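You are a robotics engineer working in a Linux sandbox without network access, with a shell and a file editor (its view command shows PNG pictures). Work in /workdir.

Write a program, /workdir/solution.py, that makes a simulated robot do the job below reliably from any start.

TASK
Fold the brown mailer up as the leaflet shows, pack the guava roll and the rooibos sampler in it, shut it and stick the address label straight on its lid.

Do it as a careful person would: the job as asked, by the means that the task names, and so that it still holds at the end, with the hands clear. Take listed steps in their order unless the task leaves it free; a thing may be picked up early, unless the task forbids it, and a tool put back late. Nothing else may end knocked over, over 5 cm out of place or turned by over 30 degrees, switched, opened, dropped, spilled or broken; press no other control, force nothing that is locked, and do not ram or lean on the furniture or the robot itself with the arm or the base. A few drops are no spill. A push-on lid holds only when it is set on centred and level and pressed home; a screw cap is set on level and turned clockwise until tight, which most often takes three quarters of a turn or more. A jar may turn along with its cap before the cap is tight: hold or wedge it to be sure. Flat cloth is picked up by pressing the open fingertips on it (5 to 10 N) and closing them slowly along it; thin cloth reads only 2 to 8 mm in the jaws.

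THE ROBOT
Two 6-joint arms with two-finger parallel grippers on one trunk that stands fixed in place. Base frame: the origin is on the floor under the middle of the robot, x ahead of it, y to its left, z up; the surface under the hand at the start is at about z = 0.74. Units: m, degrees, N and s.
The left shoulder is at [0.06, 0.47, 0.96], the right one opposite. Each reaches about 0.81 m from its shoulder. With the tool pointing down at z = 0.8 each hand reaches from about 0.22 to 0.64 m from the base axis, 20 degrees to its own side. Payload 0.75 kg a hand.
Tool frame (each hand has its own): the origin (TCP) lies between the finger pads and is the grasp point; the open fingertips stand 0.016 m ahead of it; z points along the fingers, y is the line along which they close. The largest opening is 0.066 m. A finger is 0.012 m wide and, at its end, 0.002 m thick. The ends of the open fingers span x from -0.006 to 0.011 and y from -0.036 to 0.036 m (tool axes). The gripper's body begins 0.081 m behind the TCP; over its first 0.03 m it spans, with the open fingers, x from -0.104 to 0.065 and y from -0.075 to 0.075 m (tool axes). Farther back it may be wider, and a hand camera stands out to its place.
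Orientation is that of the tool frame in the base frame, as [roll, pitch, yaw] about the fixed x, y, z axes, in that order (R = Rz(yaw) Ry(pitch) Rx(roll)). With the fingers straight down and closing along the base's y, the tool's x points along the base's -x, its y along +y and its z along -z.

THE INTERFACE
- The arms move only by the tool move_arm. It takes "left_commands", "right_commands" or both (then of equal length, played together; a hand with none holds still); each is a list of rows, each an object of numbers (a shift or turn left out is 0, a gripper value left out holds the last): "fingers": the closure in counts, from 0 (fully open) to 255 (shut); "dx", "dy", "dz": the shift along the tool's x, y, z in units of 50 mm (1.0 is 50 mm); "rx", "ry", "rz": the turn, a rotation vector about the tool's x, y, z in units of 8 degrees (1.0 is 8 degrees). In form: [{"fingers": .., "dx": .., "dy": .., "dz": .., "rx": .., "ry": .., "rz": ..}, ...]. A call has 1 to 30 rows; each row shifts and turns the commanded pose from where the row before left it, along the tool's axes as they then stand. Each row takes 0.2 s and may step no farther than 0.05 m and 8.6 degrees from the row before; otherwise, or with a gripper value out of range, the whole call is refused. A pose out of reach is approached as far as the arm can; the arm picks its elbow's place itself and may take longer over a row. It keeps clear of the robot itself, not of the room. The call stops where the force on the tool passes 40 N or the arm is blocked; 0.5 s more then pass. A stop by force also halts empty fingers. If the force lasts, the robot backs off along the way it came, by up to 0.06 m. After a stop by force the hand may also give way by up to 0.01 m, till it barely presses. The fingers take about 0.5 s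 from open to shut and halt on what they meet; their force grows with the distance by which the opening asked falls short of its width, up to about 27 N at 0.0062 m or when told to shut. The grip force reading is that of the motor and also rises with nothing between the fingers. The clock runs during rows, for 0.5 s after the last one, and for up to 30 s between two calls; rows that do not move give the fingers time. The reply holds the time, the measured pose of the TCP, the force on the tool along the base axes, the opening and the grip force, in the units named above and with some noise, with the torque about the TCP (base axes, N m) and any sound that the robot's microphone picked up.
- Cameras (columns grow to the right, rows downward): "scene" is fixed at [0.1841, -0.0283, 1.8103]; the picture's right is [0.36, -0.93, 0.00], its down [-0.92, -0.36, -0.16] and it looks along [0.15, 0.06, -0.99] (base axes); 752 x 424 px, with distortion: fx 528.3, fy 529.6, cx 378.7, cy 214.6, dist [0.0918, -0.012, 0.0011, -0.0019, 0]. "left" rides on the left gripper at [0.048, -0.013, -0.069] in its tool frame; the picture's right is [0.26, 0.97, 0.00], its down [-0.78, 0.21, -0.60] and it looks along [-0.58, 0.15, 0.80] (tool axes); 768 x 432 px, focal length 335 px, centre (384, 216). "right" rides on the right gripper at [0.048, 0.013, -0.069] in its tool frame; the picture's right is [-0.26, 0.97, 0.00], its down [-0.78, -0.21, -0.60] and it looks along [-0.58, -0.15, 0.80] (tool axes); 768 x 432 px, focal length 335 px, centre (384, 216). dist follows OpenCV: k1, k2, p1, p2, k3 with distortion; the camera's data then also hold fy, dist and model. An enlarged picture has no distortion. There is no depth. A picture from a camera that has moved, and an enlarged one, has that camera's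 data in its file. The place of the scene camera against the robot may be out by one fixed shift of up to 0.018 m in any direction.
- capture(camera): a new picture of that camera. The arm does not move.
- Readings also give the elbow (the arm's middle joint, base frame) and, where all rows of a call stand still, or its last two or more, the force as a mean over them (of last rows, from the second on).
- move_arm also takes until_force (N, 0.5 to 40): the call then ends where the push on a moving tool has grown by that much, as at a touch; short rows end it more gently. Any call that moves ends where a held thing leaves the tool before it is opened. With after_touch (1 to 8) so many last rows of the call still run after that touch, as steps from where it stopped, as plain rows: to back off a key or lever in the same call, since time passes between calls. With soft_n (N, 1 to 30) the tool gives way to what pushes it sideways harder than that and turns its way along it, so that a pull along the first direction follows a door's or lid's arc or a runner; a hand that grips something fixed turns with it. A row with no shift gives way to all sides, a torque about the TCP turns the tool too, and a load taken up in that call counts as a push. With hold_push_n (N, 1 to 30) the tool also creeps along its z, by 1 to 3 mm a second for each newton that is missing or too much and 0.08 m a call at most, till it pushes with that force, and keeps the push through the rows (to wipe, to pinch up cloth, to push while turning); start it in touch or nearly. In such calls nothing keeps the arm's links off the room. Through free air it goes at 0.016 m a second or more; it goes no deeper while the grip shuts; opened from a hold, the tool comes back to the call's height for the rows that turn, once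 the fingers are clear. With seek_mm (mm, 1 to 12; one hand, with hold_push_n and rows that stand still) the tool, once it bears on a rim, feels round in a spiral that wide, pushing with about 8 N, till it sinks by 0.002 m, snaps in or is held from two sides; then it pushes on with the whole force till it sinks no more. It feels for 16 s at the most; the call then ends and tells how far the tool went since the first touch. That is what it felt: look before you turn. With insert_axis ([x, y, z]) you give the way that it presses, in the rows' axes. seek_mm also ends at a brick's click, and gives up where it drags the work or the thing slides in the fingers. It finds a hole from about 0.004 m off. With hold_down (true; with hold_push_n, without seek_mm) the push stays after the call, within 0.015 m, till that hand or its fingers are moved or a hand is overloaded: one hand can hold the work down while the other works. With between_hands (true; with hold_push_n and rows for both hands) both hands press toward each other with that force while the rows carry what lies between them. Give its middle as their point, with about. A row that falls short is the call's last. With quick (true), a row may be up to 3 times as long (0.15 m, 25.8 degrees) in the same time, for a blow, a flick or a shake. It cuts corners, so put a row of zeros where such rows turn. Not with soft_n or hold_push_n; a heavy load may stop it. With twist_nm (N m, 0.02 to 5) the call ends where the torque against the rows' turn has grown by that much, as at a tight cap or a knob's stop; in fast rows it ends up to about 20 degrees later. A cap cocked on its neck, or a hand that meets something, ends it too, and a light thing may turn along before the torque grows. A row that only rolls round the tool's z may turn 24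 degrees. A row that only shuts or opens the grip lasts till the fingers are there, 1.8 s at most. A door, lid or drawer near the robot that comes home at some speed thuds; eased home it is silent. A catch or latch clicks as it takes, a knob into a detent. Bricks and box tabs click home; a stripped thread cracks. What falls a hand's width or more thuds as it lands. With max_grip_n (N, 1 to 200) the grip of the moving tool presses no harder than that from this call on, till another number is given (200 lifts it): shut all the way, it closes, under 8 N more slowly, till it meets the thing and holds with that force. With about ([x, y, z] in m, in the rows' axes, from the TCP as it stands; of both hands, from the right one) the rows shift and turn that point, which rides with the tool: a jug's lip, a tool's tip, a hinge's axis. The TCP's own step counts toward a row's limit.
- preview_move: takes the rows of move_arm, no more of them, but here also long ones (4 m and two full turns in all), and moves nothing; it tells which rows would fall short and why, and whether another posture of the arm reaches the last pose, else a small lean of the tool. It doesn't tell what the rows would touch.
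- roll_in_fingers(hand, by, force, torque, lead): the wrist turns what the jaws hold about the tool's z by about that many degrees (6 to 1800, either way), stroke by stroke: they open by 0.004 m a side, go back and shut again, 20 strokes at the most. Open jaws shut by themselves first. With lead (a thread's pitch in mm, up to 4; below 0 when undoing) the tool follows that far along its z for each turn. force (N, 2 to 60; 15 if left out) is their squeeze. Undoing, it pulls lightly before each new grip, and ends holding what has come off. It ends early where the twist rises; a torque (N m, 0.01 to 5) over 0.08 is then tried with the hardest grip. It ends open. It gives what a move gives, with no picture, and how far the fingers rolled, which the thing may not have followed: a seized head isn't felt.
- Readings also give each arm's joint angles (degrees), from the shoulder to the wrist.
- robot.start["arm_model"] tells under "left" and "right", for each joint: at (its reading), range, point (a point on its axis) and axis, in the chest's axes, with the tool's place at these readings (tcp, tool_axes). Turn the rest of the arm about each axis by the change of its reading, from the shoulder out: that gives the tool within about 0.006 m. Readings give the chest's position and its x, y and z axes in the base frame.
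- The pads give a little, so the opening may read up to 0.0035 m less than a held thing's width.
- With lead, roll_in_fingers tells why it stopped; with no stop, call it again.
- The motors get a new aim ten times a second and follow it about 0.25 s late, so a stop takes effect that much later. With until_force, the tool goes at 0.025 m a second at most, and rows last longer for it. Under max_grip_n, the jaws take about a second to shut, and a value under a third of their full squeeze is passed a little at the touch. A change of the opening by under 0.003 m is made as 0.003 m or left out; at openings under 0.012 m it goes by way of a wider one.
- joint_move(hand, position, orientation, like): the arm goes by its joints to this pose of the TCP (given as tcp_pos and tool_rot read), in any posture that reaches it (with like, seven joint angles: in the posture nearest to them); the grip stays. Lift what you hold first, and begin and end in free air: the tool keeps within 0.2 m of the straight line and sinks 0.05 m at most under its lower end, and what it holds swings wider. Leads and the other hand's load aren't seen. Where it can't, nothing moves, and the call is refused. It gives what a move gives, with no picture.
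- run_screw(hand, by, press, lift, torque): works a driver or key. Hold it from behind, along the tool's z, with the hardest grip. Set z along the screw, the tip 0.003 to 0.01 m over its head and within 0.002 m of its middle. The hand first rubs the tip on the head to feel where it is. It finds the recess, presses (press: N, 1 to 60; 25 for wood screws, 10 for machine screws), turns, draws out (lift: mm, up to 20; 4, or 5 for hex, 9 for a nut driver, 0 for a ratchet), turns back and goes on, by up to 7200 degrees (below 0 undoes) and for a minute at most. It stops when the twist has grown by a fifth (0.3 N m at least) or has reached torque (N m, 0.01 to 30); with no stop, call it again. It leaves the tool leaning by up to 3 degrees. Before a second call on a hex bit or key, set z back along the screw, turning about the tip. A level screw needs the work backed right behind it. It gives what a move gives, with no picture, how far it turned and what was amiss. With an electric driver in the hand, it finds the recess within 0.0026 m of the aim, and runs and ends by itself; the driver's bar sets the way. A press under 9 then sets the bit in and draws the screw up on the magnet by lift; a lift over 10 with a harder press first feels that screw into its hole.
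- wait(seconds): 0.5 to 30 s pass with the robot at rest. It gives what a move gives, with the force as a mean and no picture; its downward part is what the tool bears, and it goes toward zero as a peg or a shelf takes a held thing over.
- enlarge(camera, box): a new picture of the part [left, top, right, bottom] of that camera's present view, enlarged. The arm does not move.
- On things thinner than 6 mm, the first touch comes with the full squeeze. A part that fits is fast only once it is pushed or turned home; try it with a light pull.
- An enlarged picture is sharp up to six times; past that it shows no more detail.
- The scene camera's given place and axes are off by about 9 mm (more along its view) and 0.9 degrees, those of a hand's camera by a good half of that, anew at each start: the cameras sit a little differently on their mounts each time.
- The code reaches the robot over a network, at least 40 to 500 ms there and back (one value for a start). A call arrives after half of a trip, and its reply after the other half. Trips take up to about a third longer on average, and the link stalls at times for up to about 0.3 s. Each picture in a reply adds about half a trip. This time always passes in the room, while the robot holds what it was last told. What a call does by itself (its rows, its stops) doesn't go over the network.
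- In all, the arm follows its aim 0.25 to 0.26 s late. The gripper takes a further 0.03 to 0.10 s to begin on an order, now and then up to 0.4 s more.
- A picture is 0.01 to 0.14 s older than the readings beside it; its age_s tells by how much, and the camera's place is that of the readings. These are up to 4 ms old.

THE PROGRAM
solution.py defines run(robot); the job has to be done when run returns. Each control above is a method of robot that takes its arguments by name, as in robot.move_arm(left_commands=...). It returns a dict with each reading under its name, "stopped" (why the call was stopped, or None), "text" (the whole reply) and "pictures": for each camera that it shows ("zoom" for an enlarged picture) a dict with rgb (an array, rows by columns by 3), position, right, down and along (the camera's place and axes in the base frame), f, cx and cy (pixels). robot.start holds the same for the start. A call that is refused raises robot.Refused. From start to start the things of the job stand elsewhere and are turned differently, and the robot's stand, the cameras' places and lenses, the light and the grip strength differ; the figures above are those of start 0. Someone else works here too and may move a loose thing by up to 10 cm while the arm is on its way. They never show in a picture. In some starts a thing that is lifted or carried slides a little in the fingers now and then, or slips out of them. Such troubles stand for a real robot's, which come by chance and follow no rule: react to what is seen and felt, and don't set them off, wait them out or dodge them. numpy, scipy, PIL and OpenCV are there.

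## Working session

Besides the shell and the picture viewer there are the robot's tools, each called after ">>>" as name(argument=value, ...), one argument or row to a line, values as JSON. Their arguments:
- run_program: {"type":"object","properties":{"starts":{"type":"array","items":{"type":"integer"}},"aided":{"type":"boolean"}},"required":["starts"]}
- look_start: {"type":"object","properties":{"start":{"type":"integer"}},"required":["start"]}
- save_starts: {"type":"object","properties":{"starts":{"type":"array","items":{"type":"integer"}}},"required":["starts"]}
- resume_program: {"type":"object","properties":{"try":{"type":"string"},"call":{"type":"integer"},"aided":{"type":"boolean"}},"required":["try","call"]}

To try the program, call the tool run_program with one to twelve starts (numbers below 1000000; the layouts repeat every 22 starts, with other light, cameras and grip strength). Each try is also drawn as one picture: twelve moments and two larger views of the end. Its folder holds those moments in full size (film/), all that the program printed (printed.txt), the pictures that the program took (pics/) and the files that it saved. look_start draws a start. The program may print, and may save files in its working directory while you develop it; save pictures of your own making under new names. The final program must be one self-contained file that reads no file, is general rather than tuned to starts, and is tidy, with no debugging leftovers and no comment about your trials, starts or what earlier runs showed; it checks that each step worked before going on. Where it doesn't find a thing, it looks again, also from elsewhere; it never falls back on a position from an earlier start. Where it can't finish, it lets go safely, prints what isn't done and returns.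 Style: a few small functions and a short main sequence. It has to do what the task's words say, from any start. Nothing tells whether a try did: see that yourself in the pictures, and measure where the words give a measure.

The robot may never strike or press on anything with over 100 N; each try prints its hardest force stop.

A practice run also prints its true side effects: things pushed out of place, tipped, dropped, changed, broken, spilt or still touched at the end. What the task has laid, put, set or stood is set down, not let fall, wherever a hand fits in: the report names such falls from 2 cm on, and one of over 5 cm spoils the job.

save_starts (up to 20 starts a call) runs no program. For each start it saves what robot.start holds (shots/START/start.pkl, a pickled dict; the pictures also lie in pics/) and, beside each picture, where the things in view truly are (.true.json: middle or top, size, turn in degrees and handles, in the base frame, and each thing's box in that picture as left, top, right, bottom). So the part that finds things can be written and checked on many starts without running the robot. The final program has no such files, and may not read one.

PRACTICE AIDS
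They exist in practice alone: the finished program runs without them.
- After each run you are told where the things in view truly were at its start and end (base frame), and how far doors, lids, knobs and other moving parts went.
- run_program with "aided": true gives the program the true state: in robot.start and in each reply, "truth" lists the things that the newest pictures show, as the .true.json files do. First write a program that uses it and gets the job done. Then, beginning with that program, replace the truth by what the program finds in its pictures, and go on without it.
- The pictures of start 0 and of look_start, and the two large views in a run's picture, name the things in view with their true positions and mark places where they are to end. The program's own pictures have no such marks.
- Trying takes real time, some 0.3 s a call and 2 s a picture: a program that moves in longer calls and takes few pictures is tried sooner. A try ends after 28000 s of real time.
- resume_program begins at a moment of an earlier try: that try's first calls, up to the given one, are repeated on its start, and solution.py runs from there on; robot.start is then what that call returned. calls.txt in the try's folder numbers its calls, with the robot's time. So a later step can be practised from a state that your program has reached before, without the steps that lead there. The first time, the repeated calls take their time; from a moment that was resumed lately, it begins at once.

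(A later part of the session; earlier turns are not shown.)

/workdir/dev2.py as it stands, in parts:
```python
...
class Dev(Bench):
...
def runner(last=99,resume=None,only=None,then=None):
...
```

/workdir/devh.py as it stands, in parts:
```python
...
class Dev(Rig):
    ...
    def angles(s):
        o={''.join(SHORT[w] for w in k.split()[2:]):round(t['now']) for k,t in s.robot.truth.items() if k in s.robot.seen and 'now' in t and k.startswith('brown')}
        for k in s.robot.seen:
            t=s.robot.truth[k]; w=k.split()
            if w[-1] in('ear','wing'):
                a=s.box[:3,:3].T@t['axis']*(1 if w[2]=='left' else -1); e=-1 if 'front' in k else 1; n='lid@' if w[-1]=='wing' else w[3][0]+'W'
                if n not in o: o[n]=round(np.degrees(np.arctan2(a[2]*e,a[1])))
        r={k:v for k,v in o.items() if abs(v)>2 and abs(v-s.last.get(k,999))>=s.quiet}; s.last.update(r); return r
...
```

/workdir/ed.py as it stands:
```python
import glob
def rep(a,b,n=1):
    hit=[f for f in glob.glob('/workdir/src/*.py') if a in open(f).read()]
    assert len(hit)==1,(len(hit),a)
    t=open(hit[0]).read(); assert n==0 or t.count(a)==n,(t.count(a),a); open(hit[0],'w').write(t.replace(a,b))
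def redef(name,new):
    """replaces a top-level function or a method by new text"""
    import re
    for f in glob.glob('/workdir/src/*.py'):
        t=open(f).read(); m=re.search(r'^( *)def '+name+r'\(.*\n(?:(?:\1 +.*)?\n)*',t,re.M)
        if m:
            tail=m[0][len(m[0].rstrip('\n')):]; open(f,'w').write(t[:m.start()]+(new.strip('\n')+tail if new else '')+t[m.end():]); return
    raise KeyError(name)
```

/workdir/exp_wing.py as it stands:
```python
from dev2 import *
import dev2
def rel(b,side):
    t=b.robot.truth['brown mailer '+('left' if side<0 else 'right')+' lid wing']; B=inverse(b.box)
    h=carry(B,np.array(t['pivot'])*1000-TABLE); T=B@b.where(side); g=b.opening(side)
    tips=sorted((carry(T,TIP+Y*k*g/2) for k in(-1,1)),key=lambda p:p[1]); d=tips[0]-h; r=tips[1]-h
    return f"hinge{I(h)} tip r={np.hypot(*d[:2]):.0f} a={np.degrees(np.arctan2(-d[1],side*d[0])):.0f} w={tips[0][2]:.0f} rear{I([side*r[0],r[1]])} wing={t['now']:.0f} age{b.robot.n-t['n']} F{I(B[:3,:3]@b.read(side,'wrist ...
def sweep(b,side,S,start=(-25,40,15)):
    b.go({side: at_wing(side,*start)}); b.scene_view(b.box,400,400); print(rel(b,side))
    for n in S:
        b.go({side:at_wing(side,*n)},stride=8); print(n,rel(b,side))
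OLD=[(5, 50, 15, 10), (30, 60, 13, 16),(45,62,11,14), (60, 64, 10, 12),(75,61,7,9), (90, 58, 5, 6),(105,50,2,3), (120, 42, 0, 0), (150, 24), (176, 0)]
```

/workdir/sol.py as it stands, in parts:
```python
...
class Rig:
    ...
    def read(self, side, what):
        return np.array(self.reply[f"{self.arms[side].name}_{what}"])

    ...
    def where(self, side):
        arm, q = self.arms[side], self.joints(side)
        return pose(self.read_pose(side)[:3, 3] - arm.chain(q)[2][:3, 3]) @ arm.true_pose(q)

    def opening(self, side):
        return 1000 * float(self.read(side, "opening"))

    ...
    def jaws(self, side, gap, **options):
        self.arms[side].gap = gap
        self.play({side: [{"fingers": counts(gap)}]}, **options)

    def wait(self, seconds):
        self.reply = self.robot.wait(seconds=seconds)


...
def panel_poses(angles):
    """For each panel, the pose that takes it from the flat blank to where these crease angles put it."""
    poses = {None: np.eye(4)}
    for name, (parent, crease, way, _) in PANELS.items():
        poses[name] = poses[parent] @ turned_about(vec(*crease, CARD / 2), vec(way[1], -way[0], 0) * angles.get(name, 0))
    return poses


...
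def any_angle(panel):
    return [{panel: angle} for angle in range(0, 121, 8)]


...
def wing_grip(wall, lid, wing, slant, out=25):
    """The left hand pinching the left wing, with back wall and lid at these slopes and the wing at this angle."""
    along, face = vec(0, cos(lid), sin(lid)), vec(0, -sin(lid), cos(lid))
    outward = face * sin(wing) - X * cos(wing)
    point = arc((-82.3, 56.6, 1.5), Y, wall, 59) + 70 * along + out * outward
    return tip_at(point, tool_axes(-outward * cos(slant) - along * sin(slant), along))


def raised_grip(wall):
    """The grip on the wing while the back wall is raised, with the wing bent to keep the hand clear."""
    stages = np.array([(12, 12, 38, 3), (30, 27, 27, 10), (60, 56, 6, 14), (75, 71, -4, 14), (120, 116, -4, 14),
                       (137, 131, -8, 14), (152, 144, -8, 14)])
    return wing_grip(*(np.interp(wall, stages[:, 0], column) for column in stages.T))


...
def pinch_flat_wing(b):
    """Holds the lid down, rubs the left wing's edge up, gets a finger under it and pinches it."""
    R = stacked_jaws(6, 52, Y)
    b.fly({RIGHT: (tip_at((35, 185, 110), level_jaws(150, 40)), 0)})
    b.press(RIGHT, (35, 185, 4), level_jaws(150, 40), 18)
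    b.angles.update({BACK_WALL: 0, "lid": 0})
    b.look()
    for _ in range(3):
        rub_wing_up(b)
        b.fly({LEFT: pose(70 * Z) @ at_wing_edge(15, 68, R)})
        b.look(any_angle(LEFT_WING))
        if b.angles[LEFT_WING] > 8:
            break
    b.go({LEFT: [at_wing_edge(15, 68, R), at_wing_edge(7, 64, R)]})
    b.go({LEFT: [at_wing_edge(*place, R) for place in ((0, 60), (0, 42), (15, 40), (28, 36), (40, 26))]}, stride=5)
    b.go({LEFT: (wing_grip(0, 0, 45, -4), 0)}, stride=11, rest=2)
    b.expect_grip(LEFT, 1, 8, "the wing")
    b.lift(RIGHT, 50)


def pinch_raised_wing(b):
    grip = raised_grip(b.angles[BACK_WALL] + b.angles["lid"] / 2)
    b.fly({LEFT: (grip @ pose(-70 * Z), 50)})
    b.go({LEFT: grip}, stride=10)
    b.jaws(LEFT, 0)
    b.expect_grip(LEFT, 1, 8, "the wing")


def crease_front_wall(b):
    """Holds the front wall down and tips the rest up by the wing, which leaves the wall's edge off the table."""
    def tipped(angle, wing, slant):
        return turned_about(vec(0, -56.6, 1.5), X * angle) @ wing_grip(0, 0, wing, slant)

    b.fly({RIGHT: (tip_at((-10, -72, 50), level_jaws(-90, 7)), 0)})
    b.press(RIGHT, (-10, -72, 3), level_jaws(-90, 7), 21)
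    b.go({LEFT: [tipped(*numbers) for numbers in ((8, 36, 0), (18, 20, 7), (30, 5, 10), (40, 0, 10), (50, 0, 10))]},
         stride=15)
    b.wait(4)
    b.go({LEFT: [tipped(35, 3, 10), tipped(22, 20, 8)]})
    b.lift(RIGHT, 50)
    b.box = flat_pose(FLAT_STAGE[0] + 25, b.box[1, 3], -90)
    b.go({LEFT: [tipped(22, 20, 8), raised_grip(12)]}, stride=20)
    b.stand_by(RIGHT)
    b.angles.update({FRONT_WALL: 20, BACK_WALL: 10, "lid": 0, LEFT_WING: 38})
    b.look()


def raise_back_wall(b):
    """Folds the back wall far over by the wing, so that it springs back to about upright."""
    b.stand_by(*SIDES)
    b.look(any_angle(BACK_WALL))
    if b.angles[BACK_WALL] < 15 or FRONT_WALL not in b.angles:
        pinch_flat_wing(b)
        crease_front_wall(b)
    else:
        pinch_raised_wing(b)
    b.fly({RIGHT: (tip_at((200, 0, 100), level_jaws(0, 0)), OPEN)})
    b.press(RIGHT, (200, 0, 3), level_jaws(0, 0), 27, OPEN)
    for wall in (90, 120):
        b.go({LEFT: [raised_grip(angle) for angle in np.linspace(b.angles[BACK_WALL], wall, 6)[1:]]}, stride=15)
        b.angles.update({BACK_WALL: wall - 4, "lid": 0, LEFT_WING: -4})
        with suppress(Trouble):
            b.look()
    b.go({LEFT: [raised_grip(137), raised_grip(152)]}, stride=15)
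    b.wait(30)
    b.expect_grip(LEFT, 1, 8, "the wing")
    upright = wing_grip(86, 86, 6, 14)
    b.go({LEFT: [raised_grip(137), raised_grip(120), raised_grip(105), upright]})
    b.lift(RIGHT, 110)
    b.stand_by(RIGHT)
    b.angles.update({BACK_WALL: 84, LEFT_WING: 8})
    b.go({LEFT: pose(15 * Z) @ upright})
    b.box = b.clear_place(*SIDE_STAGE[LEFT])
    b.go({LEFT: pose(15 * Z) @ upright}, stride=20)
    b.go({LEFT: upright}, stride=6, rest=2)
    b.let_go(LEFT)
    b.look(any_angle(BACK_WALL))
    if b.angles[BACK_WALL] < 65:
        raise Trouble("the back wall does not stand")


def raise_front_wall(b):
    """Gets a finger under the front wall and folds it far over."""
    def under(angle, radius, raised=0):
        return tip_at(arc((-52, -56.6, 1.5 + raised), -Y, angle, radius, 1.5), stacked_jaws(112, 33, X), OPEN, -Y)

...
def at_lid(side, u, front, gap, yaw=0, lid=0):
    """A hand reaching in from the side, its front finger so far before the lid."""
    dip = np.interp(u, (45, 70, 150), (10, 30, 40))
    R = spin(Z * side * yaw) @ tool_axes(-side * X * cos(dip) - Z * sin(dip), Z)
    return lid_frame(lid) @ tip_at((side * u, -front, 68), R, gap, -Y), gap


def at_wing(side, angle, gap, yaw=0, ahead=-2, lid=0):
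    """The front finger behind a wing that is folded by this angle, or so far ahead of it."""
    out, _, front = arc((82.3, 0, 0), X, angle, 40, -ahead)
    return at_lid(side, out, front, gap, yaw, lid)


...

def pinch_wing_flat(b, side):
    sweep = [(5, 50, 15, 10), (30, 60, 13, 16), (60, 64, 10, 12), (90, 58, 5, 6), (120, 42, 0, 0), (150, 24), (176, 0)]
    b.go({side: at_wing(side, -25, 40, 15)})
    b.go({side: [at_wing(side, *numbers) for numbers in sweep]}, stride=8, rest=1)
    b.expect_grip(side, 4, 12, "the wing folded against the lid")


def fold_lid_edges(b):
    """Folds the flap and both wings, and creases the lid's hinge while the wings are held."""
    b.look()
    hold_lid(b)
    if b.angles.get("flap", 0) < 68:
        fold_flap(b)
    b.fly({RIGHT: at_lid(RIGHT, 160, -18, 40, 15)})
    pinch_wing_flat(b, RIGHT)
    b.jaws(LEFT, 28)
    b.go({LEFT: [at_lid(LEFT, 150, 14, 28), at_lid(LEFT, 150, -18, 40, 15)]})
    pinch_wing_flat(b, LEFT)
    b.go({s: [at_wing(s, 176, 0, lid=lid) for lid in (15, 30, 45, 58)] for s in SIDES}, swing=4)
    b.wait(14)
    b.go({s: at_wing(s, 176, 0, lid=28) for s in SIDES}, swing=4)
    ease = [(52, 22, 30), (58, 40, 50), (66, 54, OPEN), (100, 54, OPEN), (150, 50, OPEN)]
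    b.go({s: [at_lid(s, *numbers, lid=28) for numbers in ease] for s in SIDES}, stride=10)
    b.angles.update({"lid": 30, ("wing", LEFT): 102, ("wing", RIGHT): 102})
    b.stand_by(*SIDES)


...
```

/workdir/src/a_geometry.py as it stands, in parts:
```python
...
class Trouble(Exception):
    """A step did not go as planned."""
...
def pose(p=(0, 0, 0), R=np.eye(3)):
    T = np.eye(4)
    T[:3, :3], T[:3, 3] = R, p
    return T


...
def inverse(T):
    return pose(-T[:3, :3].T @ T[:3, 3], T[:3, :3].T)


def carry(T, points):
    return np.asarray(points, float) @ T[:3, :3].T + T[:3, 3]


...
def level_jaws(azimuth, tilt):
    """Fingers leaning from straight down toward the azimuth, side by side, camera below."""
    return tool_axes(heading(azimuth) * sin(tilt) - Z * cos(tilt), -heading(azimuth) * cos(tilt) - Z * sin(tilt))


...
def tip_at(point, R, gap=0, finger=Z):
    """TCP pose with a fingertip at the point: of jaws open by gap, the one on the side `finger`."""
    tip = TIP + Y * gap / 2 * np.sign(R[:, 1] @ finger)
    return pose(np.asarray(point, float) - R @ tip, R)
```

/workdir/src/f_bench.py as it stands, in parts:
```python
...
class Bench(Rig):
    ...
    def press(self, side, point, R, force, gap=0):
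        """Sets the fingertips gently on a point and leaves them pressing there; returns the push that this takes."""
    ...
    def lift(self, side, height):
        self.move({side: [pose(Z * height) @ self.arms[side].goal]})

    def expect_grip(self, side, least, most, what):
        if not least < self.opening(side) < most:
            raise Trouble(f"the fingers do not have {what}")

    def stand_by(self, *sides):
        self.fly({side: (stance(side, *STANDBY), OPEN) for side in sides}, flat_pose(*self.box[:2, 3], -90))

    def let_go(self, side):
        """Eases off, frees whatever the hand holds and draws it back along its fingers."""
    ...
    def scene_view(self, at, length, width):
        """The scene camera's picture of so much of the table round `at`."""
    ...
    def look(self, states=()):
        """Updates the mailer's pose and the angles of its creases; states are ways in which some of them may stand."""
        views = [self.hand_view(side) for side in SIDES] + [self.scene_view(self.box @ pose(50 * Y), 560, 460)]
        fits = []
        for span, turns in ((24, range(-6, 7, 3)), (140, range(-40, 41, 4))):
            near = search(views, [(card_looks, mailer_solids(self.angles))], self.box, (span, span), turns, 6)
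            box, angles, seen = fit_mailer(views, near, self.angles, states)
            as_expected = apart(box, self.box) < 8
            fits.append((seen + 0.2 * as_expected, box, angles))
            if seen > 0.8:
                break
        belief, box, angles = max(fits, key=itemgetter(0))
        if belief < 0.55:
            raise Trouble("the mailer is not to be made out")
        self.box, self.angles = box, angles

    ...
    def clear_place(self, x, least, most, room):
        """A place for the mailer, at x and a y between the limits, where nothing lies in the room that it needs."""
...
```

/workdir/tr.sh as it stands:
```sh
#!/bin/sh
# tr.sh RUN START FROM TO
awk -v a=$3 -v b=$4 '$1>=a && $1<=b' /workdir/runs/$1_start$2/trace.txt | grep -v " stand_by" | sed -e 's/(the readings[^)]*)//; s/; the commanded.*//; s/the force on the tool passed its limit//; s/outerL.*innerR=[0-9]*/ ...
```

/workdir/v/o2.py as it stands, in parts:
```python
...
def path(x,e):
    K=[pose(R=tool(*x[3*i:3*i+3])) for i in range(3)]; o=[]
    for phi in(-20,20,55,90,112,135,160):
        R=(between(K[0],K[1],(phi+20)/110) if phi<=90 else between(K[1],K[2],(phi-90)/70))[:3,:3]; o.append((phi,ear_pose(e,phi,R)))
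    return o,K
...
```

>>> resume_program(
  try="082_start282",
  call=729,
  aided=true,
)

```text
start 282: the program ran to its end; ended at 858 s after 12 calls; force stops 0; side effects: parcel lid is still touched; parcel right dust is still touched; picture: runs/083_start282/film.png
truly, at the start (base frame, m): brown mailer middle [0.287, -0.08, 0.741], turned -113.0 degrees; guava roll middle [0.526, 0.202, 0.748], turned -165.0 degrees; rooibos sampler middle [0.305, 0.228, 0.749], turned -83.0 degrees; address label middle [0.358, -0.407, 0.815], turned -74.0 degrees; brown mailer right back ear middle [0.32, -0.218, 0.741], turned to 0.0 degrees (shut 90.0, open 0.0); brown mailer right lid wing middle [0.404, -0.242, 0.741], turned to 0.0 degrees (shut 90.0, open 0.0); label feeder middle [0.399, -0.395, 0.777], turned -74.0 degrees; brown mailer back wall middle [0.366, -0.113, 0.741], turned to -0.0 degrees (shut 90.0, open 0.0); brown mailer lid middle [0.444, -0.146, 0.741], turned to -0.0 degrees (shut 90.0, open 0.0); brown mailer right outer wall middle [0.239, -0.193, 0.741], turned to -0.0 degrees (shut 90.0, open 0.0); brown mailer right wall top middle [0.226, -0.223, 0.741], turned to 0.0 degrees (shut 90.0, open 0.0); brown mailer right inner wall middle [0.214, -0.253, 0.741], turned to 0.0 degrees (shut 90.0, open 0.0); brown mailer tuck flap middle [0.518, -0.177, 0.741], turned to -0.0 degrees (shut 90.0, open 0.0); brown mailer left front ear middle [0.254, 0.059, 0.741], turned to -0.0 degrees (shut 90.0, open 0.0); brown mailer left outer wall middle [0.335, 0.034, 0.741], turned to -0.0 degrees (shut 90.0, open 0.0); brown mailer left wall top middle [0.347, 0.064, 0.741], turned to 0.0 degrees (shut 90.0, open 0.0)
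truly, at the end (base frame, m): brown mailer middle [0.389, 0.023, 0.741], turned -90.0 degrees; guava roll middle [0.4, 0.019, 0.751], turned 91.0 degrees; brown mailer inside top [0.393, 0.023, 0.743], turned -90.0 degrees; rooibos sampler middle [0.402, 0.024, 0.769], turned -89.0 degrees; address label middle [0.358, -0.407, 0.815], turned -74.0 degrees; brown mailer right lid wing middle [0.443, -0.038, 0.856], turned to 172.0 degrees (shut 90.0, open 0.0); brown mailer left lid wing middle [0.443, 0.126, 0.856], turned to 7.8 degrees (shut 90.0, open 0.0); brown mailer lid middle [0.446, 0.023, 0.855], turned to -0.4 degrees (shut 90.0, open 0.0); brown mailer tuck flap middle [0.42, 0.023, 0.913], turned to 84.9 degrees (shut 90.0, open 0.0); brown mailer right wall top middle [0.389, -0.067, 0.801], turned to 90.3 degrees (shut 90.0, open 0.0); brown mailer left wall top middle [0.39, 0.113, 0.801], turned to 85.6 degrees (shut 90.0, open 0.0); brown mailer left back ear middle [0.421, 0.113, 0.77], turned to 89.5 degrees (shut 90.0, open 0.0); brown mailer right back ear middle [0.421, -0.067, 0.77], turned to 89.5 degrees (shut 90.0, open 0.0); brown mailer left inner wall middle [0.39, 0.11, 0.772], turned to 93.7 degrees (shut 90.0, open 0.0); brown mailer right inner wall middle [0.389, -0.063, 0.771], turned to 89.0 degrees (shut 90.0, open 0.0); brown mailer back wall middle [0.446, 0.023, 0.771], turned to 90.2 degrees (shut 90.0, open 0.0)
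truly, parts that move: brown mailer right back ear turns from 90 (shut) to 0 (open) degrees: 0 at the start, -13.5 to 155.6 on the way, 89.5 at the end; brown mailer right lid wing turns from 90 (shut) to 0 (open) degrees: 0 at the start, -1.1 to 172 on the way, 172 at the end; brown mailer back wall turns from 90 (shut) to 0 (open) degrees: -0 at the start, -0 to 90.8 on the way, 90.2 at the end; brown mailer lid turns from 90 (shut) to 0 (open) degrees: -0 at the start, -1.5 to 12 on the way, -0.4 at the end; brown mailer right outer wall turns from 90 (shut) to 0 (open) degrees: -0 at the start, -0 to 90.5 on the way, 89.5 at the end; brown mailer right wall top turns from 90 (shut) to 0 (open) degrees: 0 at the start, -0.4 to 99.2 on the way, 90.3 at the end; brown mailer right inner wall turns from 90 (shut) to 0 (open) degrees: 0 at the start, 0 to 99.1 on the way, 89 at the end; brown mailer tuck flap turns from 90 (shut) to 0 (open) degrees: -0 at the start, -0 to 142.3 on the way, 84.9 at the end
hinge(78,58,114) tip r=43 a=-24 w=128 rear(28,56) wing=-1 age0 F(7,-14,4)
(5, 50, 15, 10) hinge(80,48,114) tip r=43 a=6 w=125 rear(29,44) wing=8 age0 F(-6,17,-6)
(30, 60, 13, 16) hinge(80,41,114) tip r=37 a=22 w=125 rear(20,44) wing=25 age0 F(-4,17,-6)
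(45, 62, 11, 14) hinge(80,39,114) tip r=30 a=35 w=125 rear(13,44) wing=42 age0 F(-3,16,-6)
(60, 64, 10, 12) hinge(80,39,114) tip r=24 a=46 w=126 rear(6,44) wing=56 age0 F(3,6,2)
(75, 61, 7, 9) hinge(79,43,114) tip r=27 a=70 w=124 rear(1,37) wing=82 age0 F(-4,14,-7)
(90, 58, 5, 6) hinge(78,49,114) tip r=32 a=90 w=125 rear(-5,26) wing=103 age0 F(-4,13,-7)
(105, 50, 2, 3) hinge(78,51,114) tip r=34 a=105 w=125 rear(-11,18) wing=118 age0 F(-5,13,-7)
(120, 42, 0, 0) hinge(78,53,114) tip r=38 a=117 w=128 rear(-18,8) wing=128 age0 F(1,1,4)
(150, 24) hinge(78,53,114) tip r=36 a=146 w=129 rear(-30,4) wing=154 age0 F(7,-10,6)
(176, 0) hinge(75,56,114) tip r=32 a=167 w=129 rear(-32,-0) wing=172 age0 F(13,-12,7)
```

```bash
cd /workdir; cat /tmp/span0.txt; grep SHORT runs/082_start269/trace.txt | sed 's/ [LR](.*SHORT/ SHORT/' | cut -c1-230; ./tr.sh 082 269 712 745 130 | grep -v "fold_f:145";  ./tr.sh 082 269 771 798 130; ./tr.sh 077 241 799 807 130
```

```text
270 0240 raise_bac:1075 0.95 d=8 da=21 moved=3 [-0. 10. -1.] [ 2. 18. -2.]
381 359
575 press:784 SHORT right hand would fall short: row 3 (row 3: the arm would meet the other arm; short by 0.01 m and 0.0 degrees; no clear posture reaches the last pose from here; it does with the tool turned by [0.0, -15.0, 0.0] 
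577 press:786 SHORT right hand would fall short: row 1 (row 1: the arm would meet the other arm; short by 0.013 m and 1.0 degrees; no clear posture reaches the last pose from here; it does with the tool turned by [0.0, -15.0, 0.0]
579 press:792 SHORT right hand would fall short: row 1 (row 1: the arm would meet the other arm; short by 0.015 m and 2.0 degrees; no clear posture reaches the last pose from here; it does with the tool turned by [0.0, -15.0, 1.0]
581 press:792 SHORT right hand would fall short: row 1 (row 1: the arm would meet the other arm; short by 0.018 m and 2.0 degrees; another posture of the arm reaches the last pose)
583 press:792 SHORT right hand would fall short: row 1 (row 1: the arm would meet the other arm; short by 0.018 m and 2.0 degrees; another posture of the arm reaches the last pose)
585 press:792 SHORT right hand would fall short: row 1 (row 1: the arm would meet the other arm; short by 0.018 m and 2.0 degrees; another posture of the arm reaches the last pose)
587 press:792 SHORT right hand would fall short: row 1 (row 1: the arm would meet the other arm; short by 0.018 m and 2.0 degrees; another posture of the arm reaches the last pose)
944 guide:772 SHORT right hand would fall short: row 4, 5 (row 4: the arm would meet the robot's body; short by 0.003 m and 0.0 degrees; no clear posture reaches the last pose from here; it does with the tool turned by [-1.0, 15.0
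712 ## 12 fold the flap and the wings t=783 box (392,14,-89)
715 fold_l:1476 LOOK [ 3.2  1.7 -0.2] 0.99 wallb=88 lid=1 wingL=16 wallf=89  | LG=14 LWT=87 LbE=90 LfE=90 LiW=92 LoW=90 RWT=81
718 hold_l:1440 L(-165,60,128)e(-0,0,-1)F(-4,-11,3)g34.0 B(-3,-2,1,-0) 
720 hold_l:1441 L(-48,55,130)e(1,-2,1)F(-5,-9,6)g28.0 B(-3,-2,1,-0) 
722 hold_l:1442 L(-47,56,131)e(2,-1,2)F(-7,-9,4)g2.0 B(-3,-3,2,-0) LG=6 bW=90 
724 hold_l:1445 L(-47,54,131)e(2,-2,2)F(-5,-10,6)g2.0 B(-3,-5,2,0) 
727 hold_l:1446 LOOK [ 3.   1.7 -0.3] 0.98 wallb=89 lid=1 wingL=8 wallf=89  | LG=6 LWT=87 LbE=90 LfE=90 LiW=92 LoW=90 bW=90 fW=89
736 fold_f:1460 R(149,10,192)e(-1,-4,-1)F(-7,11,-2)g0.0 B(-5,4,1,1) Tuck=83 
739 fold_f:1462 LOOK [ 1.7  1.5 -0.5] 1.0 wallb=89 lid=1 wingL=10 wallf=90  flap=81 | LG=6 LWT=87 LbE=90 LfE=90 LiW=92 LoW=90 RWT=
741 fold_l:1480 R(153,91,129)e(-2,-3,1)F(6,-16,2)g40.0 B(-2,-2,1,0) 
743 pinch_:1469 R(113,90,127)e(0,-5,-1)F(7,-15,2)g40.0 B(-2,-2,1,0) 
745 pinch_:1470 R(44,56,132)e(1,4,3)F(10,-8,7)g0.0 B(-10,-10,1,-8) LG=10 RG=13 
745 !! Trying to fold the flap and the wings: the fingers do not have the wing folded against the lid
771 fold_l:1476 LOOK [ 3.3  1.6 -0. ] 0.92 wallb=90 lid=2 wingL=15 wallf=91  flap=82 | LG=14 LWT=87 LbE=90 LfE=90 LiW=93 LoW=90 RG
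774 hold_l:1440 L(-167,62,133)e(-2,2,4)F(0,-11,5)g33.8 B(-3,-2,1,1) 
776 hold_l:1441 L(-50,55,125)e(-1,-2,-3)F(-2,-12,5)g27.8 B(-3,-2,1,-0) 
778 hold_l:1442 L(-49,56,126)e(0,-1,-3)F(-2,-4,2)g2.0 B(-2,-2,2,-0) LG=7 
780 hold_l:1445 L(-47,56,125)e(2,-1,-3)F(5,10,-9)g2.0 B(-2,-4,1,-1) 
783 hold_l:1446 LOOK [ 2.9  1.5 -0.3] 0.94 wallb=92 lid=-5 wingL=6 wallf=90  flap=86 | LG=7 LWT=87 LbE=90 LfE=90 LiW=93 LoW=90 RG=
786 fold_l:1480 R(154,92,131)e(-1,-2,2)F(6,-13,2)g39.8 B(-3,-2,1,1) 
788 pinch_:1469 R(110,93,131)e(-2,-2,2)F(7,-12,4)g39.8 B(-3,-2,1,1) 
790 pinch_:1470 R(48,59,130)e(5,7,2)F(20,-10,9)g5.6 B(-12,1,2,-1) RG=172 
792 fold_l:1482 L(-54,61,126)e(-3,3,-3)F(0,10,-8)g28.3 B(-16,0,2,-2) 
794 fold_l:1483 L(-143,90,127)e(2,-4,-1)F(-2,-14,2)g40.3 B(-22,-2,2,-4) LG=-6 
796 pinch_:1469 L(-113,92,126)e(-0,-3,-3)F(-7,-13,3)g40.6 B(-24,1,2,-6) 
798 pinch_:1470 L(-50,65,138)e(-8,13,9)F(-23,-9,17)g2.2 B(-11,0,5,-0)t3 LG=-1 
798 !! Trying to fold the flap and the wings: the fingers do not have the wing folded against the lid
799 pinch_:1410 R(47,55,130)e(4,3,1)F(19,-10,8)g5.7 B(-8,2,2,-3) RG=172 
801 fold_l:1422 L(-53,59,128)e(-3,2,-1)F(-11,-11,5)g28.1 B(-12,-1,1,-3) 
803 fold_l:1423 L(-145,93,126)e(-1,-1,-2)F(-2,-13,2)g40.3 B(-15,-5,2,-3) 
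805 pinch_:1409 L(-113,94,126)e(-1,-1,-2)F(-4,-12,4)g40.3 B(-15,-5,2,-3) 
807 pinch_:1410 L(-45,55,129)e(-3,4,0)F(-7,-6,7)g0.0 B(4,-13,2,6) LG=15 
807 !! Trying to fold the flap and the wings: the fingers do not have the wing folded against the lid
```

```bash
cd /workdir; python - <<'EOF'
import sys; sys.path.insert(0,'/workdir')
from ed import *
# look: try the expected pose first
rep("((24, range(-6, 7, 3)), (140,","((0, [0]), (24, range(-6, 7, 3)), (140,")
rep("            if seen > 0.8:\n","            if seen > 0.8 and (span or as_expected):\n")
# back wall: use the true depth of the grip
rep('''def raised_grip(wall):''','''def raised_grip(wall, out=25):''')
rep("for column in stages.T))","for column in stages.T), out)")
rep('''    b.angles.update({FRONT_WALL: 20, BACK_WALL: 10, "lid": 0, LEFT_WING: 38})
    b.look()
''','''    b.angles.update({FRONT_WALL: 20, BACK_WALL: 10, "lid": 0, LEFT_WING: 38})
''')
rep('''    grip = raised_grip(b.angles[BACK_WALL] + b.angles["lid"] / 2)
''','''    wall, lid = b.angles[BACK_WALL], b.angles["lid"]
    grip = raised_grip(wall + lid / 2) if wall + lid < 60 else wing_grip(wall, wall + lid, 6, 14)
''')
redef('raise_back_wall','''
def raise_back_wall(b):
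    """Folds the back wall far over by the wing, so that it springs back to about upright."""
    b.stand_by(*SIDES)
    b.look(any_angle(BACK_WALL))
    if b.angles[BACK_WALL] < 15 or FRONT_WALL not in b.angles:
        pinch_flat_wing(b)
        crease_front_wall(b)
    else:
        pinch_raised_wing(b)
    b.look()
    on_wing = carry(inverse(b.box @ panel_poses(b.angles)[LEFT_WING]) @ b.where(LEFT), TIP)
    out = np.clip(-84 - on_wing[0], 22, 40)
    b.fly({RIGHT: (tip_at((200, 0, 100), level_jaws(0, 0)), OPEN)})
    b.press(RIGHT, (200, 0, 3), level_jaws(0, 0), 27, OPEN)
    for wall in (90, 120):
        slopes = np.linspace(b.angles[BACK_WALL] + b.angles["lid"] / 2, wall, 6)[1:]
        b.go({LEFT: [raised_grip(slope, out) for slope in slopes]}, stride=15)
        b.angles.update({BACK_WALL: wall - 14, "lid": 10, LEFT_WING: -4})
        with suppress(Trouble):
            b.look()
    b.go({LEFT: [raised_grip(slope, out) for slope in (137, 152)]}, stride=15)
    b.wait(30)
    b.expect_grip(LEFT, 1, 8, "the wing")
    upright = wing_grip(86, 86, 6, 14, out)
    b.go({LEFT: [raised_grip(slope, out) for slope in (137, 120, 105)] + [upright]})
    b.lift(RIGHT, 110)
    b.stand_by(RIGHT)
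    b.angles.update({BACK_WALL: 84, "lid": 0, LEFT_WING: 8})
    b.go({LEFT: pose(15 * Z) @ upright})
    b.box = b.clear_place(*SIDE_STAGE[LEFT])
    b.go({LEFT: pose(15 * Z) @ upright}, stride=20)
    b.go({LEFT: upright}, stride=6, rest=2)
    b.let_go(LEFT)
    b.look(any_angle(BACK_WALL))
    if b.angles[BACK_WALL] < 65:
        raise Trouble("the back wall does not stand")
''')
# wings
redef('at_wing','')
redef('pinch_wing_flat','''
def pinch_wing_flat(b, side):
    """Sweeps a wing round with the front finger, ahead by what the lid yields, and pinches it against the lid."""
    sweep = [(118, 14, 50, 15), (113, 36, 60, 13), (105, 48, OPEN, 11), (91, 51, OPEN, 8), (79, 45, 62, 5), (62, 35, 44),
             (50, 19, 24), (47, 2, 0)]
    b.go({side: at_lid(side, 116, -18, 40, 15)})
    b.go({side: [at_lid(side, *numbers) for numbers in sweep]}, stride=6, rest=1)
    b.expect_grip(side, 4, 12, "the wing folded against the lid")
    b.angles["wing", side] = 172
''')
rep("at_wing(s, 176, 0, lid=","at_lid(s, 47, 0, 0, lid=",2)
rep('''    pinch_wing_flat(b, LEFT)
''','''    b.look()
    pinch_wing_flat(b, LEFT)
''')
t=open('exp_wing.py').read()
t=t[:t.index('def sweep')]+'''def sweep(b,side,S):
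    b.go({side: at_lid(side, 116, -18, 40, 15)}); b.scene_view(b.box,400,400); print(rel(b,side))
    for n in S:
        b.go({side:at_lid(side,*n)},stride=6); print(n,rel(b,side))
NEW=[(118, 14, 50, 15), (113, 36, 60, 13), (105, 48, OPEN, 11), (91, 51, OPEN, 8), (79, 45, 62, 5), (62, 35, 44),(50, 19, 24), (47, 2, 0)]
'''
open('exp_wing.py','w').write(t)
EOF
cat > solution.py <<'EOF'
import sys; sys.path.insert(0,'/workdir')
from exp_wing import *
def fn(b):
    dev2.PREVIEW=False
    sweep(b,RIGHT,NEW); b.angles['wing',RIGHT]=172; print(b.opening(RIGHT))
    b.jaws(LEFT, 28)
    b.go({LEFT: [at_lid(LEFT, 150, 14, 28), at_lid(LEFT, 150, -18, 40, 15)]})
    b.look()
    sweep(b,LEFT,NEW); print(b.opening(LEFT))
run=runner(resume=('082_start282','/729'),only=fn)
EOF
```

```text
(no output)
```

>>> resume_program(
  try="082_start282",
  call=729,
  aided=true,
)

```text
start 282: the program ran to its end; ended at 872 s after 25 calls; force stops 0; side effects: parcel lid is still touched; parcel right dust is still touched; parcel left dust is still touched; picture: runs/084_start282/film.png
truly, at the start (base frame, m): brown mailer middle [0.287, -0.08, 0.741], turned -113.0 degrees; guava roll middle [0.526, 0.202, 0.748], turned -165.0 degrees; rooibos sampler middle [0.305, 0.228, 0.749], turned -83.0 degrees; address label middle [0.358, -0.407, 0.815], turned -74.0 degrees; brown mailer right back ear middle [0.32, -0.218, 0.741], turned to 0.0 degrees (shut 90.0, open 0.0); brown mailer right lid wing middle [0.404, -0.242, 0.741], turned to 0.0 degrees (shut 90.0, open 0.0); label feeder middle [0.399, -0.395, 0.777], turned -74.0 degrees; brown mailer back wall middle [0.366, -0.113, 0.741], turned to -0.0 degrees (shut 90.0, open 0.0); brown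 mailer lid middle [0.444, -0.146, 0.741], turned to -0.0 degrees (shut 90.0, open 0.0); brown mailer right outer wall middle [0.239, -0.193, 0.741], turned to -0.0 degrees (shut 90.0, open 0.0); brown mailer right wall top middle [0.226, -0.223, 0.741], turned to 0.0 degrees (shut 90.0, open 0.0); brown mailer right inner wall middle [0.214, -0.253, 0.741], turned to 0.0 degrees (shut 90.0, open 0.0); brown mailer tuck flap middle [0.518, -0.177, 0.741], turned to -0.0 degrees (shut 90.0, open 0.0); brown mailer left front ear middle [0.254, 0.059, 0.741], turned to -0.0 degrees (shut 90.0, open 0.0); brown mailer left outer wall middle [0.335, 0.034, 0.741], turned to -0.0 degrees (shut 90.0, open 0.0); brown mailer left wall top middle [0.347, 0.064, 0.741], turned to 0.0 degrees (shut 90.0, open 0.0)
truly, at the end (base frame, m): brown mailer middle [0.389, 0.02, 0.742], turned -89.0 degrees; guava roll middle [0.4, 0.017, 0.752], turned 92.0 degrees; brown mailer inside top [0.393, 0.02, 0.743], turned -89.0 degrees; rooibos sampler middle [0.402, 0.022, 0.769], turned -88.0 degrees; address label middle [0.358, -0.407, 0.815], turned -74.0 degrees; brown mailer right lid wing middle [0.444, -0.039, 0.857], turned to 172.0 degrees (shut 90.0, open 0.0); brown mailer left lid wing middle [0.441, 0.125, 0.856], turned to 6.8 degrees (shut 90.0, open 0.0); brown mailer lid middle [0.446, 0.022, 0.856], turned to -0.4 degrees (shut 90.0, open 0.0); brown mailer tuck flap middle [0.42, 0.021, 0.913], turned to 84.9 degrees (shut 90.0, open 0.0); brown mailer right wall top middle [0.391, -0.07, 0.801], turned to 90.3 degrees (shut 90.0, open 0.0); brown mailer left wall top middle [0.387, 0.11, 0.801], turned to 85.6 degrees (shut 90.0, open 0.0); brown mailer left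 back ear middle [0.419, 0.111, 0.77], turned to 89.5 degrees (shut 90.0, open 0.0); brown mailer left inner wall middle [0.387, 0.107, 0.772], turned to 93.7 degrees (shut 90.0, open 0.0); brown mailer right inner wall middle [0.391, -0.066, 0.772], turned to 89.0 degrees (shut 90.0, open 0.0); brown mailer right outer wall middle [0.391, -0.073, 0.772], turned to 89.5 degrees (shut 90.0, open 0.0); brown mailer left outer wall middle [0.387, 0.114, 0.771], turned to 89.5 degrees (shut 90.0, open 0.0)
truly, parts that move: brown mailer right back ear turns from 90 (shut) to 0 (open) degrees: 0 at the start, 0 to 0 on the way, 0 at the end; brown mailer right lid wing turns from 90 (shut) to 0 (open) degrees: 0 at the start, -1 to 172 on the way, 172 at the end; brown mailer back wall turns from 90 (shut) to 0 (open) degrees: -0 at the start, -0 to 90.4 on the way, 90.2 at the end; brown mailer lid turns from 90 (shut) to 0 (open) degrees: -0 at the start, -0.7 to 0.3 on the way, -0.4 at the end; brown mailer right outer wall turns from 90 (shut) to 0 (open) degrees: -0 at the start, -0 to 89.5 on the way, 89.5 at the end; brown mailer right wall top turns from 90 (shut) to 0 (open) degrees: 0 at the start, 0 to 90.3 on the way, 90.3 at the end; brown mailer right inner wall turns from 90 (shut) to 0 (open) degrees: 0 at the start, 0 to 89 on the way, 89 at the end; brown mailer tuck flap turns from 90 (shut) to 0 (open) degrees: -0 at the start, -0 to 85 on the way, 84.9 at the end
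hinge(78,58,114) tip r=41 a=-23 w=128 rear(27,55) wing=-1 age0 F(7,-14,4)
(118, 14, 50, 15) hinge(80,48,114) tip r=40 a=6 w=125 rear(26,44) wing=10 age0 F(-6,17,-6)
(113, 36, 60, 13) hinge(80,37,114) tip r=39 a=19 w=125 rear(23,46) wing=19 age0 F(-3,17,-6)
(105, 48, 66.0, 11) hinge(80,35,114) tip r=36 a=39 w=125 rear(16,41) wing=42 age0 F(-4,15,-6)
(91, 51, 66.0, 8) hinge(80,35,114) tip r=32 a=62 w=125 rear(5,37) wing=69 age0 F(-3,15,-7)
(79, 45, 62, 5) hinge(79,48,114) tip r=37 a=87 w=126 rear(-4,26) wing=97 age0 F(4,-0,5)
(62, 35, 44) hinge(79,52,114) tip r=37 a=118 w=128 rear(-18,12) wing=128 age0 F(0,1,4)
(50, 19, 24) hinge(79,55,114) tip r=36 a=147 w=128 rear(-30,5) wing=156 age0 F(7,-11,6)
(47, 2, 0) hinge(77,56,114) tip r=31 a=167 w=129 rear(-31,-0) wing=172 age0 F(8,-13,7)
6.6
hinge(-85,56,114) tip r=36 a=-27 w=127 rear(22,55) wing=8 age0 F(-6,-15,2)
(118, 14, 50, 15) hinge(-86,55,114) tip r=35 a=22 w=126 rear(20,35) wing=29 age0 F(4,17,-5)
(113, 36, 60, 13) hinge(-86,54,114) tip r=46 a=48 w=126 rear(17,25) wing=51 age0 F(3,15,-6)
(105, 48, 66.0, 11) hinge(-86,55,114) tip r=53 a=67 w=126 rear(7,16) wing=18 age0 F(3,14,-6)
(91, 51, 66.0, 8) hinge(-86,55,114) tip r=53 a=84 w=126 rear(-4,13) wing=18 age0 F(4,13,-6)
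(79, 45, 62, 5) hinge(-86,55,114) tip r=46 a=98 w=127 rear(-13,16) wing=18 age0 F(1,4,4)
(62, 35, 44) hinge(-86,55,114) tip r=43 a=125 w=127 rear(-25,9) wing=18 age0 F(2,3,4)
(50, 19, 24) hinge(-86,54,114) tip r=41 a=152 w=128 rear(-37,4) wing=18 age0 F(-4,-11,6)
(47, 2, 0) hinge(-86,54,114) tip r=37 a=180 w=128 rear(-37,2) wing=7 age0 F(-7,-11,6)
1.9
```

```bash
cd /workdir; python - <<'EOF'
import sys; sys.path.insert(0,'/workdir')
from ed import *
redef('pinch_wing_flat','''
def lid_yield(b, side):
    """How far one side of the lid is seen to have come forward from its place."""
    pushed = copy(b)
    pushed.look([{("wing", side): 25}])
    hinge = carry(inverse(b.box) @ pushed.box @ panel_poses(pushed.angles)["lid"], (side * 82.3, 184, 1))
    return np.clip(56.6 - hinge[1], 0, 18)


def pinch_wing_flat(b, side):
    """Sweeps a wing round with the front finger, ahead by what the lid yields, and pinches it against the lid."""
    b.go({side: at_lid(side, 116, -18, 40, 15)})
    b.go({side: at_lid(side, 116, 22, 54, 15)}, stride=8)
    ahead = 3 + 1.3 * lid_yield(b, side)
    sweep = [(105, 27 + ahead, OPEN, 11), (91, 34 + 0.8 * ahead, OPEN, 8), (79, 36 + 0.4 * ahead, 62, 5), (62, 34, 44),
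             (50, 19, 24), (47, 2, 0)]
    b.go({side: [at_lid(side, *numbers) for numbers in sweep]}, stride=6, rest=1)
    b.expect_grip(side, 4, 12, "the wing folded against the lid")
    b.angles["wing", side] = 172
''')
EOF
cat > solution.py <<'EOF'
import sys; sys.path.insert(0,'/workdir')
from exp_wing import *
def fn(b):
    dev2.PREVIEW=False; y=sol.lid_yield; cur=[RIGHT]
    def ly(b,s): r=y(b,s); print('yield',r,rel(b,s)); cur[0]=s; return r
    sol.lid_yield=ly; dev2.SPLIT=('pinch_wing_flat',); m=Dev.say
    Dev.say=lambda s,k:(m(s,k),print(rel(s,cur[0])[:48]))
    pinch_wing_flat(b,RIGHT)
    b.jaws(LEFT, 28)
    b.go({LEFT: [at_lid(LEFT, 150, 14, 28), at_lid(LEFT, 150, -18, 40, 15)]})
    b.look()
    pinch_wing_flat(b,LEFT)
run=runner(resume=('082_start282','/729'),only=fn)
EOF
```

```text
(no output)
```

>>> resume_program(
  try="082_start282",
  call=729,
  aided=true,
)

```text
start 282: the program ran to its end; ended at 874 s after 27 calls; force stops 0; side effects: parcel lid is still touched; parcel right dust is still touched; parcel left dust is still touched; picture: runs/085_start282/film.png
truly, at the start (base frame, m): brown mailer middle [0.287, -0.08, 0.741], turned -113.0 degrees; guava roll middle [0.526, 0.202, 0.748], turned -165.0 degrees; rooibos sampler middle [0.305, 0.228, 0.749], turned -83.0 degrees; address label middle [0.358, -0.407, 0.815], turned -74.0 degrees; brown mailer right back ear middle [0.32, -0.218, 0.741], turned to 0.0 degrees (shut 90.0, open 0.0); brown mailer right lid wing middle [0.404, -0.242, 0.741], turned to 0.0 degrees (shut 90.0, open 0.0); label feeder middle [0.399, -0.395, 0.777], turned -74.0 degrees; brown mailer back wall middle [0.366, -0.113, 0.741], turned to -0.0 degrees (shut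 90.0, open 0.0); brown mailer lid middle [0.444, -0.146, 0.741], turned to -0.0 degrees (shut 90.0, open 0.0); brown mailer right outer wall middle [0.239, -0.193, 0.741], turned to -0.0 degrees (shut 90.0, open 0.0); brown mailer right wall top middle [0.226, -0.223, 0.741], turned to 0.0 degrees (shut 90.0, open 0.0); brown mailer right inner wall middle [0.214, -0.253, 0.741], turned to 0.0 degrees (shut 90.0, open 0.0); brown mailer tuck flap middle [0.518, -0.177, 0.741], turned to -0.0 degrees (shut 90.0, open 0.0); brown mailer left front ear middle [0.254, 0.059, 0.741], turned to -0.0 degrees (shut 90.0, open 0.0); brown mailer left outer wall middle [0.335, 0.034, 0.741], turned to -0.0 degrees (shut 90.0, open 0.0); brown mailer left wall top middle [0.347, 0.064, 0.741], turned to 0.0 degrees (shut 90.0, open 0.0)
truly, at the end (base frame, m): brown mailer middle [0.391, 0.019, 0.742], turned -89.0 degrees; guava roll middle [0.402, 0.015, 0.752], turned 92.0 degrees; brown mailer inside top [0.395, 0.019, 0.743], turned -89.0 degrees; rooibos sampler middle [0.404, 0.02, 0.769], turned -88.0 degrees; address label middle [0.358, -0.407, 0.815], turned -74.0 degrees; brown mailer left lid wing middle [0.444, 0.08, 0.856], turned to 172.0 degrees (shut 90.0, open 0.0); brown mailer right lid wing middle [0.446, -0.041, 0.856], turned to 172.0 degrees (shut 90.0, open 0.0); brown mailer lid middle [0.448, 0.02, 0.856], turned to -0.4 degrees (shut 90.0, open 0.0); brown mailer tuck flap middle [0.422, 0.019, 0.913], turned to 84.9 degrees (shut 90.0, open 0.0); brown mailer left wall top middle [0.389, 0.109, 0.801], turned to 85.6 degrees (shut 90.0, open 0.0); brown mailer right wall top middle [0.393, -0.072, 0.801], turned to 90.3 degrees (shut 90.0,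 open 0.0); brown mailer left back ear middle [0.421, 0.109, 0.77], turned to 89.5 degrees (shut 90.0, open 0.0); brown mailer left inner wall middle [0.389, 0.105, 0.772], turned to 93.7 degrees (shut 90.0, open 0.0); brown mailer left outer wall middle [0.389, 0.112, 0.771], turned to 89.5 degrees (shut 90.0, open 0.0); brown mailer right inner wall middle [0.393, -0.068, 0.772], turned to 89.0 degrees (shut 90.0, open 0.0); brown mailer right outer wall middle [0.393, -0.075, 0.771], turned to 89.5 degrees (shut 90.0, open 0.0)
truly, parts that move: brown mailer right back ear turns from 90 (shut) to 0 (open) degrees: 0 at the start, 0 to 89.5 on the way, 89.5 at the end; brown mailer right lid wing turns from 90 (shut) to 0 (open) degrees: 0 at the start, -1 to 172 on the way, 172 at the end; brown mailer back wall turns from 90 (shut) to 0 (open) degrees: -0 at the start, -0 to 90.5 on the way, 90.2 at the end; brown mailer lid turns from 90 (shut) to 0 (open) degrees: -0 at the start, -0.7 to 0.3 on the way, -0.4 at the end; brown mailer right outer wall turns from 90 (shut) to 0 (open) degrees: -0 at the start, -0 to 89.5 on the way, 89.5 at the end; brown mailer right wall top turns from 90 (shut) to 0 (open) degrees: 0 at the start, 0 to 90.3 on the way, 90.3 at the end; brown mailer right inner wall turns from 90 (shut) to 0 (open) degrees: 0 at the start, 0 to 89 on the way, 89 at the end; brown mailer tuck flap turns from 90 (shut) to 0 (open) degrees: -0 at the start, -0 to 85 on the way, 84.9 at the end
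hinge(78,58,114) tip r=41 a=-23 w=128 rear(27,55
hinge(80,43,114) tip r=39 a=9 w=125 rear(25,46) 
yield 15.327808425409351 hinge(80,43,114) tip r=39 a=9 w=125 rear(25,46) wing=10 age0 F(-6,18,-6)
hinge(80,35,114) tip r=37 a=41 w=126 rear(16,38)
hinge(80,36,114) tip r=33 a=63 w=126 rear(6,34) 
hinge(79,48,114) tip r=37 a=87 w=128 rear(-4,26)
hinge(79,52,114) tip r=36 a=119 w=128 rear(-18,1
hinge(78,55,114) tip r=35 a=147 w=129 rear(-30,5
hinge(77,56,114) tip r=31 a=167 w=129 rear(-30,-
hinge(77,57,114) tip r=31 a=166 w=129 rear(-31,-
hinge(77,57,114) tip r=31 a=167 w=130 rear(-31,-
hinge(79,59,114) tip r=31 a=166 w=130 rear(-31,-
hinge(78,59,114) tip r=31 a=165 w=129 rear(-30,-
yield 1.5485059453899552 hinge(-86,55,114) tip r=38 a=32 w=127 rear(18,33) wing=37 age0 F(4,17,-5)
hinge(-86,54,114) tip r=36 a=51 w=126 rear(10,36
hinge(-86,54,114) tip r=36 a=78 w=126 rear(-2,29
hinge(-85,56,114) tip r=39 a=94 w=126 rear(-9,23
hinge(-84,57,114) tip r=43 a=120 w=125 rear(-22,
hinge(-84,58,114) tip r=39 a=148 w=127 rear(-33,
hinge(-84,56,114) tip r=35 a=174 w=127 rear(-35,
```

```bash
cd /workdir; ./tr.sh 082 282 849 900 150 | grep -v "press\|let_go"; ./tr.sh 082 276 912 1075 150 | grep -v "press\|let_go\|dab" | grep "LOOK\|SLIP\|!!\|lay_la\|label_\|guide.*R(-\?[0-9],\|SHORT"
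```

```text
849 label_:1586 L(-111,24,188)e(-1,-1,-2)F(-10,-8,-4)g65.8 B(-1,0,1,0) 
851 label_:1587 R(-1,-19,126)e(-1,1,1)F(6,-0,4)g0.1 B(-1,0,1,0) 
853 SLIP [ 1.2 -3.9  0.7] true (-1,-5,116,0,32)
855 lay_la:1607 R(-1,-19,121)e(-0,-1,56)F(18,-1,4)g0.1 B(-1,0,1,0)  SHORT right hand would fall short: row 3, 4, 5, 7, 9, 15, 17 (row 3: the arm would
857 lay_la:1609 L(-41,31,108)e(-1,1,-2)F(1,3,4)g0.0 B(-1,0,1,0) 
859 dab:1599 L(-1,35,69)e(-1,1,-1)F(-8,-8,4)g0.0 B(-1,0,1,0) 
861 dab:1600 L(1,36,64)e(1,2,4)F(-2,1,14)g0.0 B(1,1,1,0) 
863 dab:1599 L(-1,23,69)e(-1,-0,-1)F(8,9,-5)g0.0 B(1,1,1,0) 
865 dab:1600 L(-1,22,63)e(-1,-1,3)F(-10,-6,15)g0.0 B(1,2,1,0) 
867 dab:1599 L(-1,15,70)e(-1,3,-0)F(8,11,-5)g0.0 B(1,1,1,0) Lid=82 Tuck=97 
869 dab:1600 L(-1,14,63)e(-1,2,3)F(-8,-5,16)g0.0 B(2,1,1,0) Lid=91 Tuck=88 
871 lay_la:1611 R(1,-11,122)e(2,3,50)F(-3,-1,-6)g16.1 B(2,1,1,0) 
873 guide:772 R(1,-37,128)e(2,1,52)F(-21,1,-6)g16.1 B(2,1,1,0) 
875 guide:772 R(3,-54,139)e(4,1,48)F(-4,1,-7)g16.1 B(2,1,1,0) 
877 lay_la:1613 R(0,-56,211)e(2,-1,50)F(0,1,-6)g16.1 B(2,1,1,0) 
882 lay_la:1615 LOOK [ 1.6 -0.2 -0.6] 1.0 wallb=91 lid=85 wingL=103 wallf=89  flap=90 wingR=98 | LG=103 LWT=86 LbE=90 LiW=94 Lid=91 LoW=90 RG=103 RWT=
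884 stick_:1623 R(110,-37,126)e(0,-2,6)F(0,2,5)g0.1 B(-2,0,1,0) 
896 dab:1599 L(1,4,70)e(1,2,0)F(8,10,-6)g0.0 B(-2,0,1,0) 
898 dab:1600 L(-0,3,62)e(-0,1,2)F(-5,-3,13)g0.0 B(-2,0,1,0) 
900 dab:1599 L(-1,-6,69)e(-1,2,-1)F(9,9,-7)g0.0 B(-2,0,1,0) 
916 shut_l:1507 LOOK [-2.3 -4.2 -0.2] 0.99 wallb=89 lid=28 wingL=98 wallf=89  flap=81 wingR=102 | LG=104 LWT=86 LbE=90 LfE=90 LiW=93 LoW=90 RG=104 RWT
928 guide:772 R(8,-13,102)e(-7,-2,8)F(-11,6,1)g40.0 B(-3,10,1,-1) 
930 guide:772 R(9,-17,89)e(-6,-1,6)F(-10,6,1)g39.7 B(-3,12,1,-1) Lid=64 
949 expect:1495 LOOK [-3.5 -4.2 -0.5] 0.99 wallb=90 lid=48 wingL=94 wallf=91  flap=83 wingR=104 | LG=103 LWT=86 LfE=90 LiW=93 LoW=90 RG=103 RWT=90 RfE
949 !! Trying to shut the lid: the lid does not stay shut
968 shut_l:1507 LOOK [-1.6 -3.1 -0.3] 1.0 wallb=91 lid=47 wingL=91 wallf=89  flap=83 wingR=106 | LG=103 LWT=86 LfE=90 LiW=93 LoW=90 RG=103 RWT=90 RfE=
990 guide:772 R(8,-32,72)e(-7,4,12)F(1,2,18)g65.4 B(-5,8,1,-1) 
999 expect:1495 LOOK [-3.2 -4.3 -0.5] 0.99 wallb=90 lid=90 wingL=91 wallf=90  flap=86 wingR=106 | LG=103 LWT=86 LfE=90 LiW=93 LoW=90 RG=103 RWT=90 RbE
1002 stick_:1620 LOOK [-3.1 -4.3 -0.5] 0.99 wallb=90 lid=86 wingL=91 wallf=90  flap=90 wingR=106 | LG=103 LWT=86 LfE=90 LiW=93 LoW=90 RG=103 RWT=90 Rb
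1018 label_:1583 R(2,-18,131)e(2,2,-4)F(18,1,3)g0.3 B(3,4,1,-0) 
1020 label_:1586 L(-112,29,194)e(-2,4,4)F(-8,-9,-3)g65.4 B(3,4,1,-0) 
1022 label_:1587 R(-3,-20,127)e(-3,-0,2)F(-4,-1,4)g0.3 B(3,4,1,-0) 
1024 SLIP [ 0.2  6.9 -0.7] true (-0,5,113,-0,32)
1026 lay_la:1607 R(1,-20,113)e(1,7,44)F(-4,0,4)g0.3 B(3,4,1,-0)  SHORT right hand would fall short: row 4, 5, 9 (row 4: the arm would meet the robot's
1028 lay_la:1609 L(-39,29,109)e(1,-1,-1)F(1,1,4)g0.0 B(3,4,1,-0) 
1042 lay_la:1611 R(2,-17,115)e(2,7,39)F(0,1,-6)g16.1 B(3,3,1,-0) 
1044 guide:772 R(3,-41,121)e(4,7,41)F(-14,-0,-6)g16.1 B(3,3,1,-0) 
1046 guide:772 R(4,-57,134)e(4,7,39)F(-14,1,-6)g16.1 B(3,3,1,-0) 
1048 lay_la:1613 R(-0,-57,203)e(-0,7,38)F(1,0,-6)g16.1 B(3,3,1,-0) 
1053 lay_la:1615 LOOK [-1.4 -2.9  0. ] 0.98 wallb=91 lid=89 wingL=91 wallf=90  flap=87 wingR=106 | LG=103 LWT=86 LbE=90 LiW=93 Lid=91 LoW=90 RG=103 RW
```

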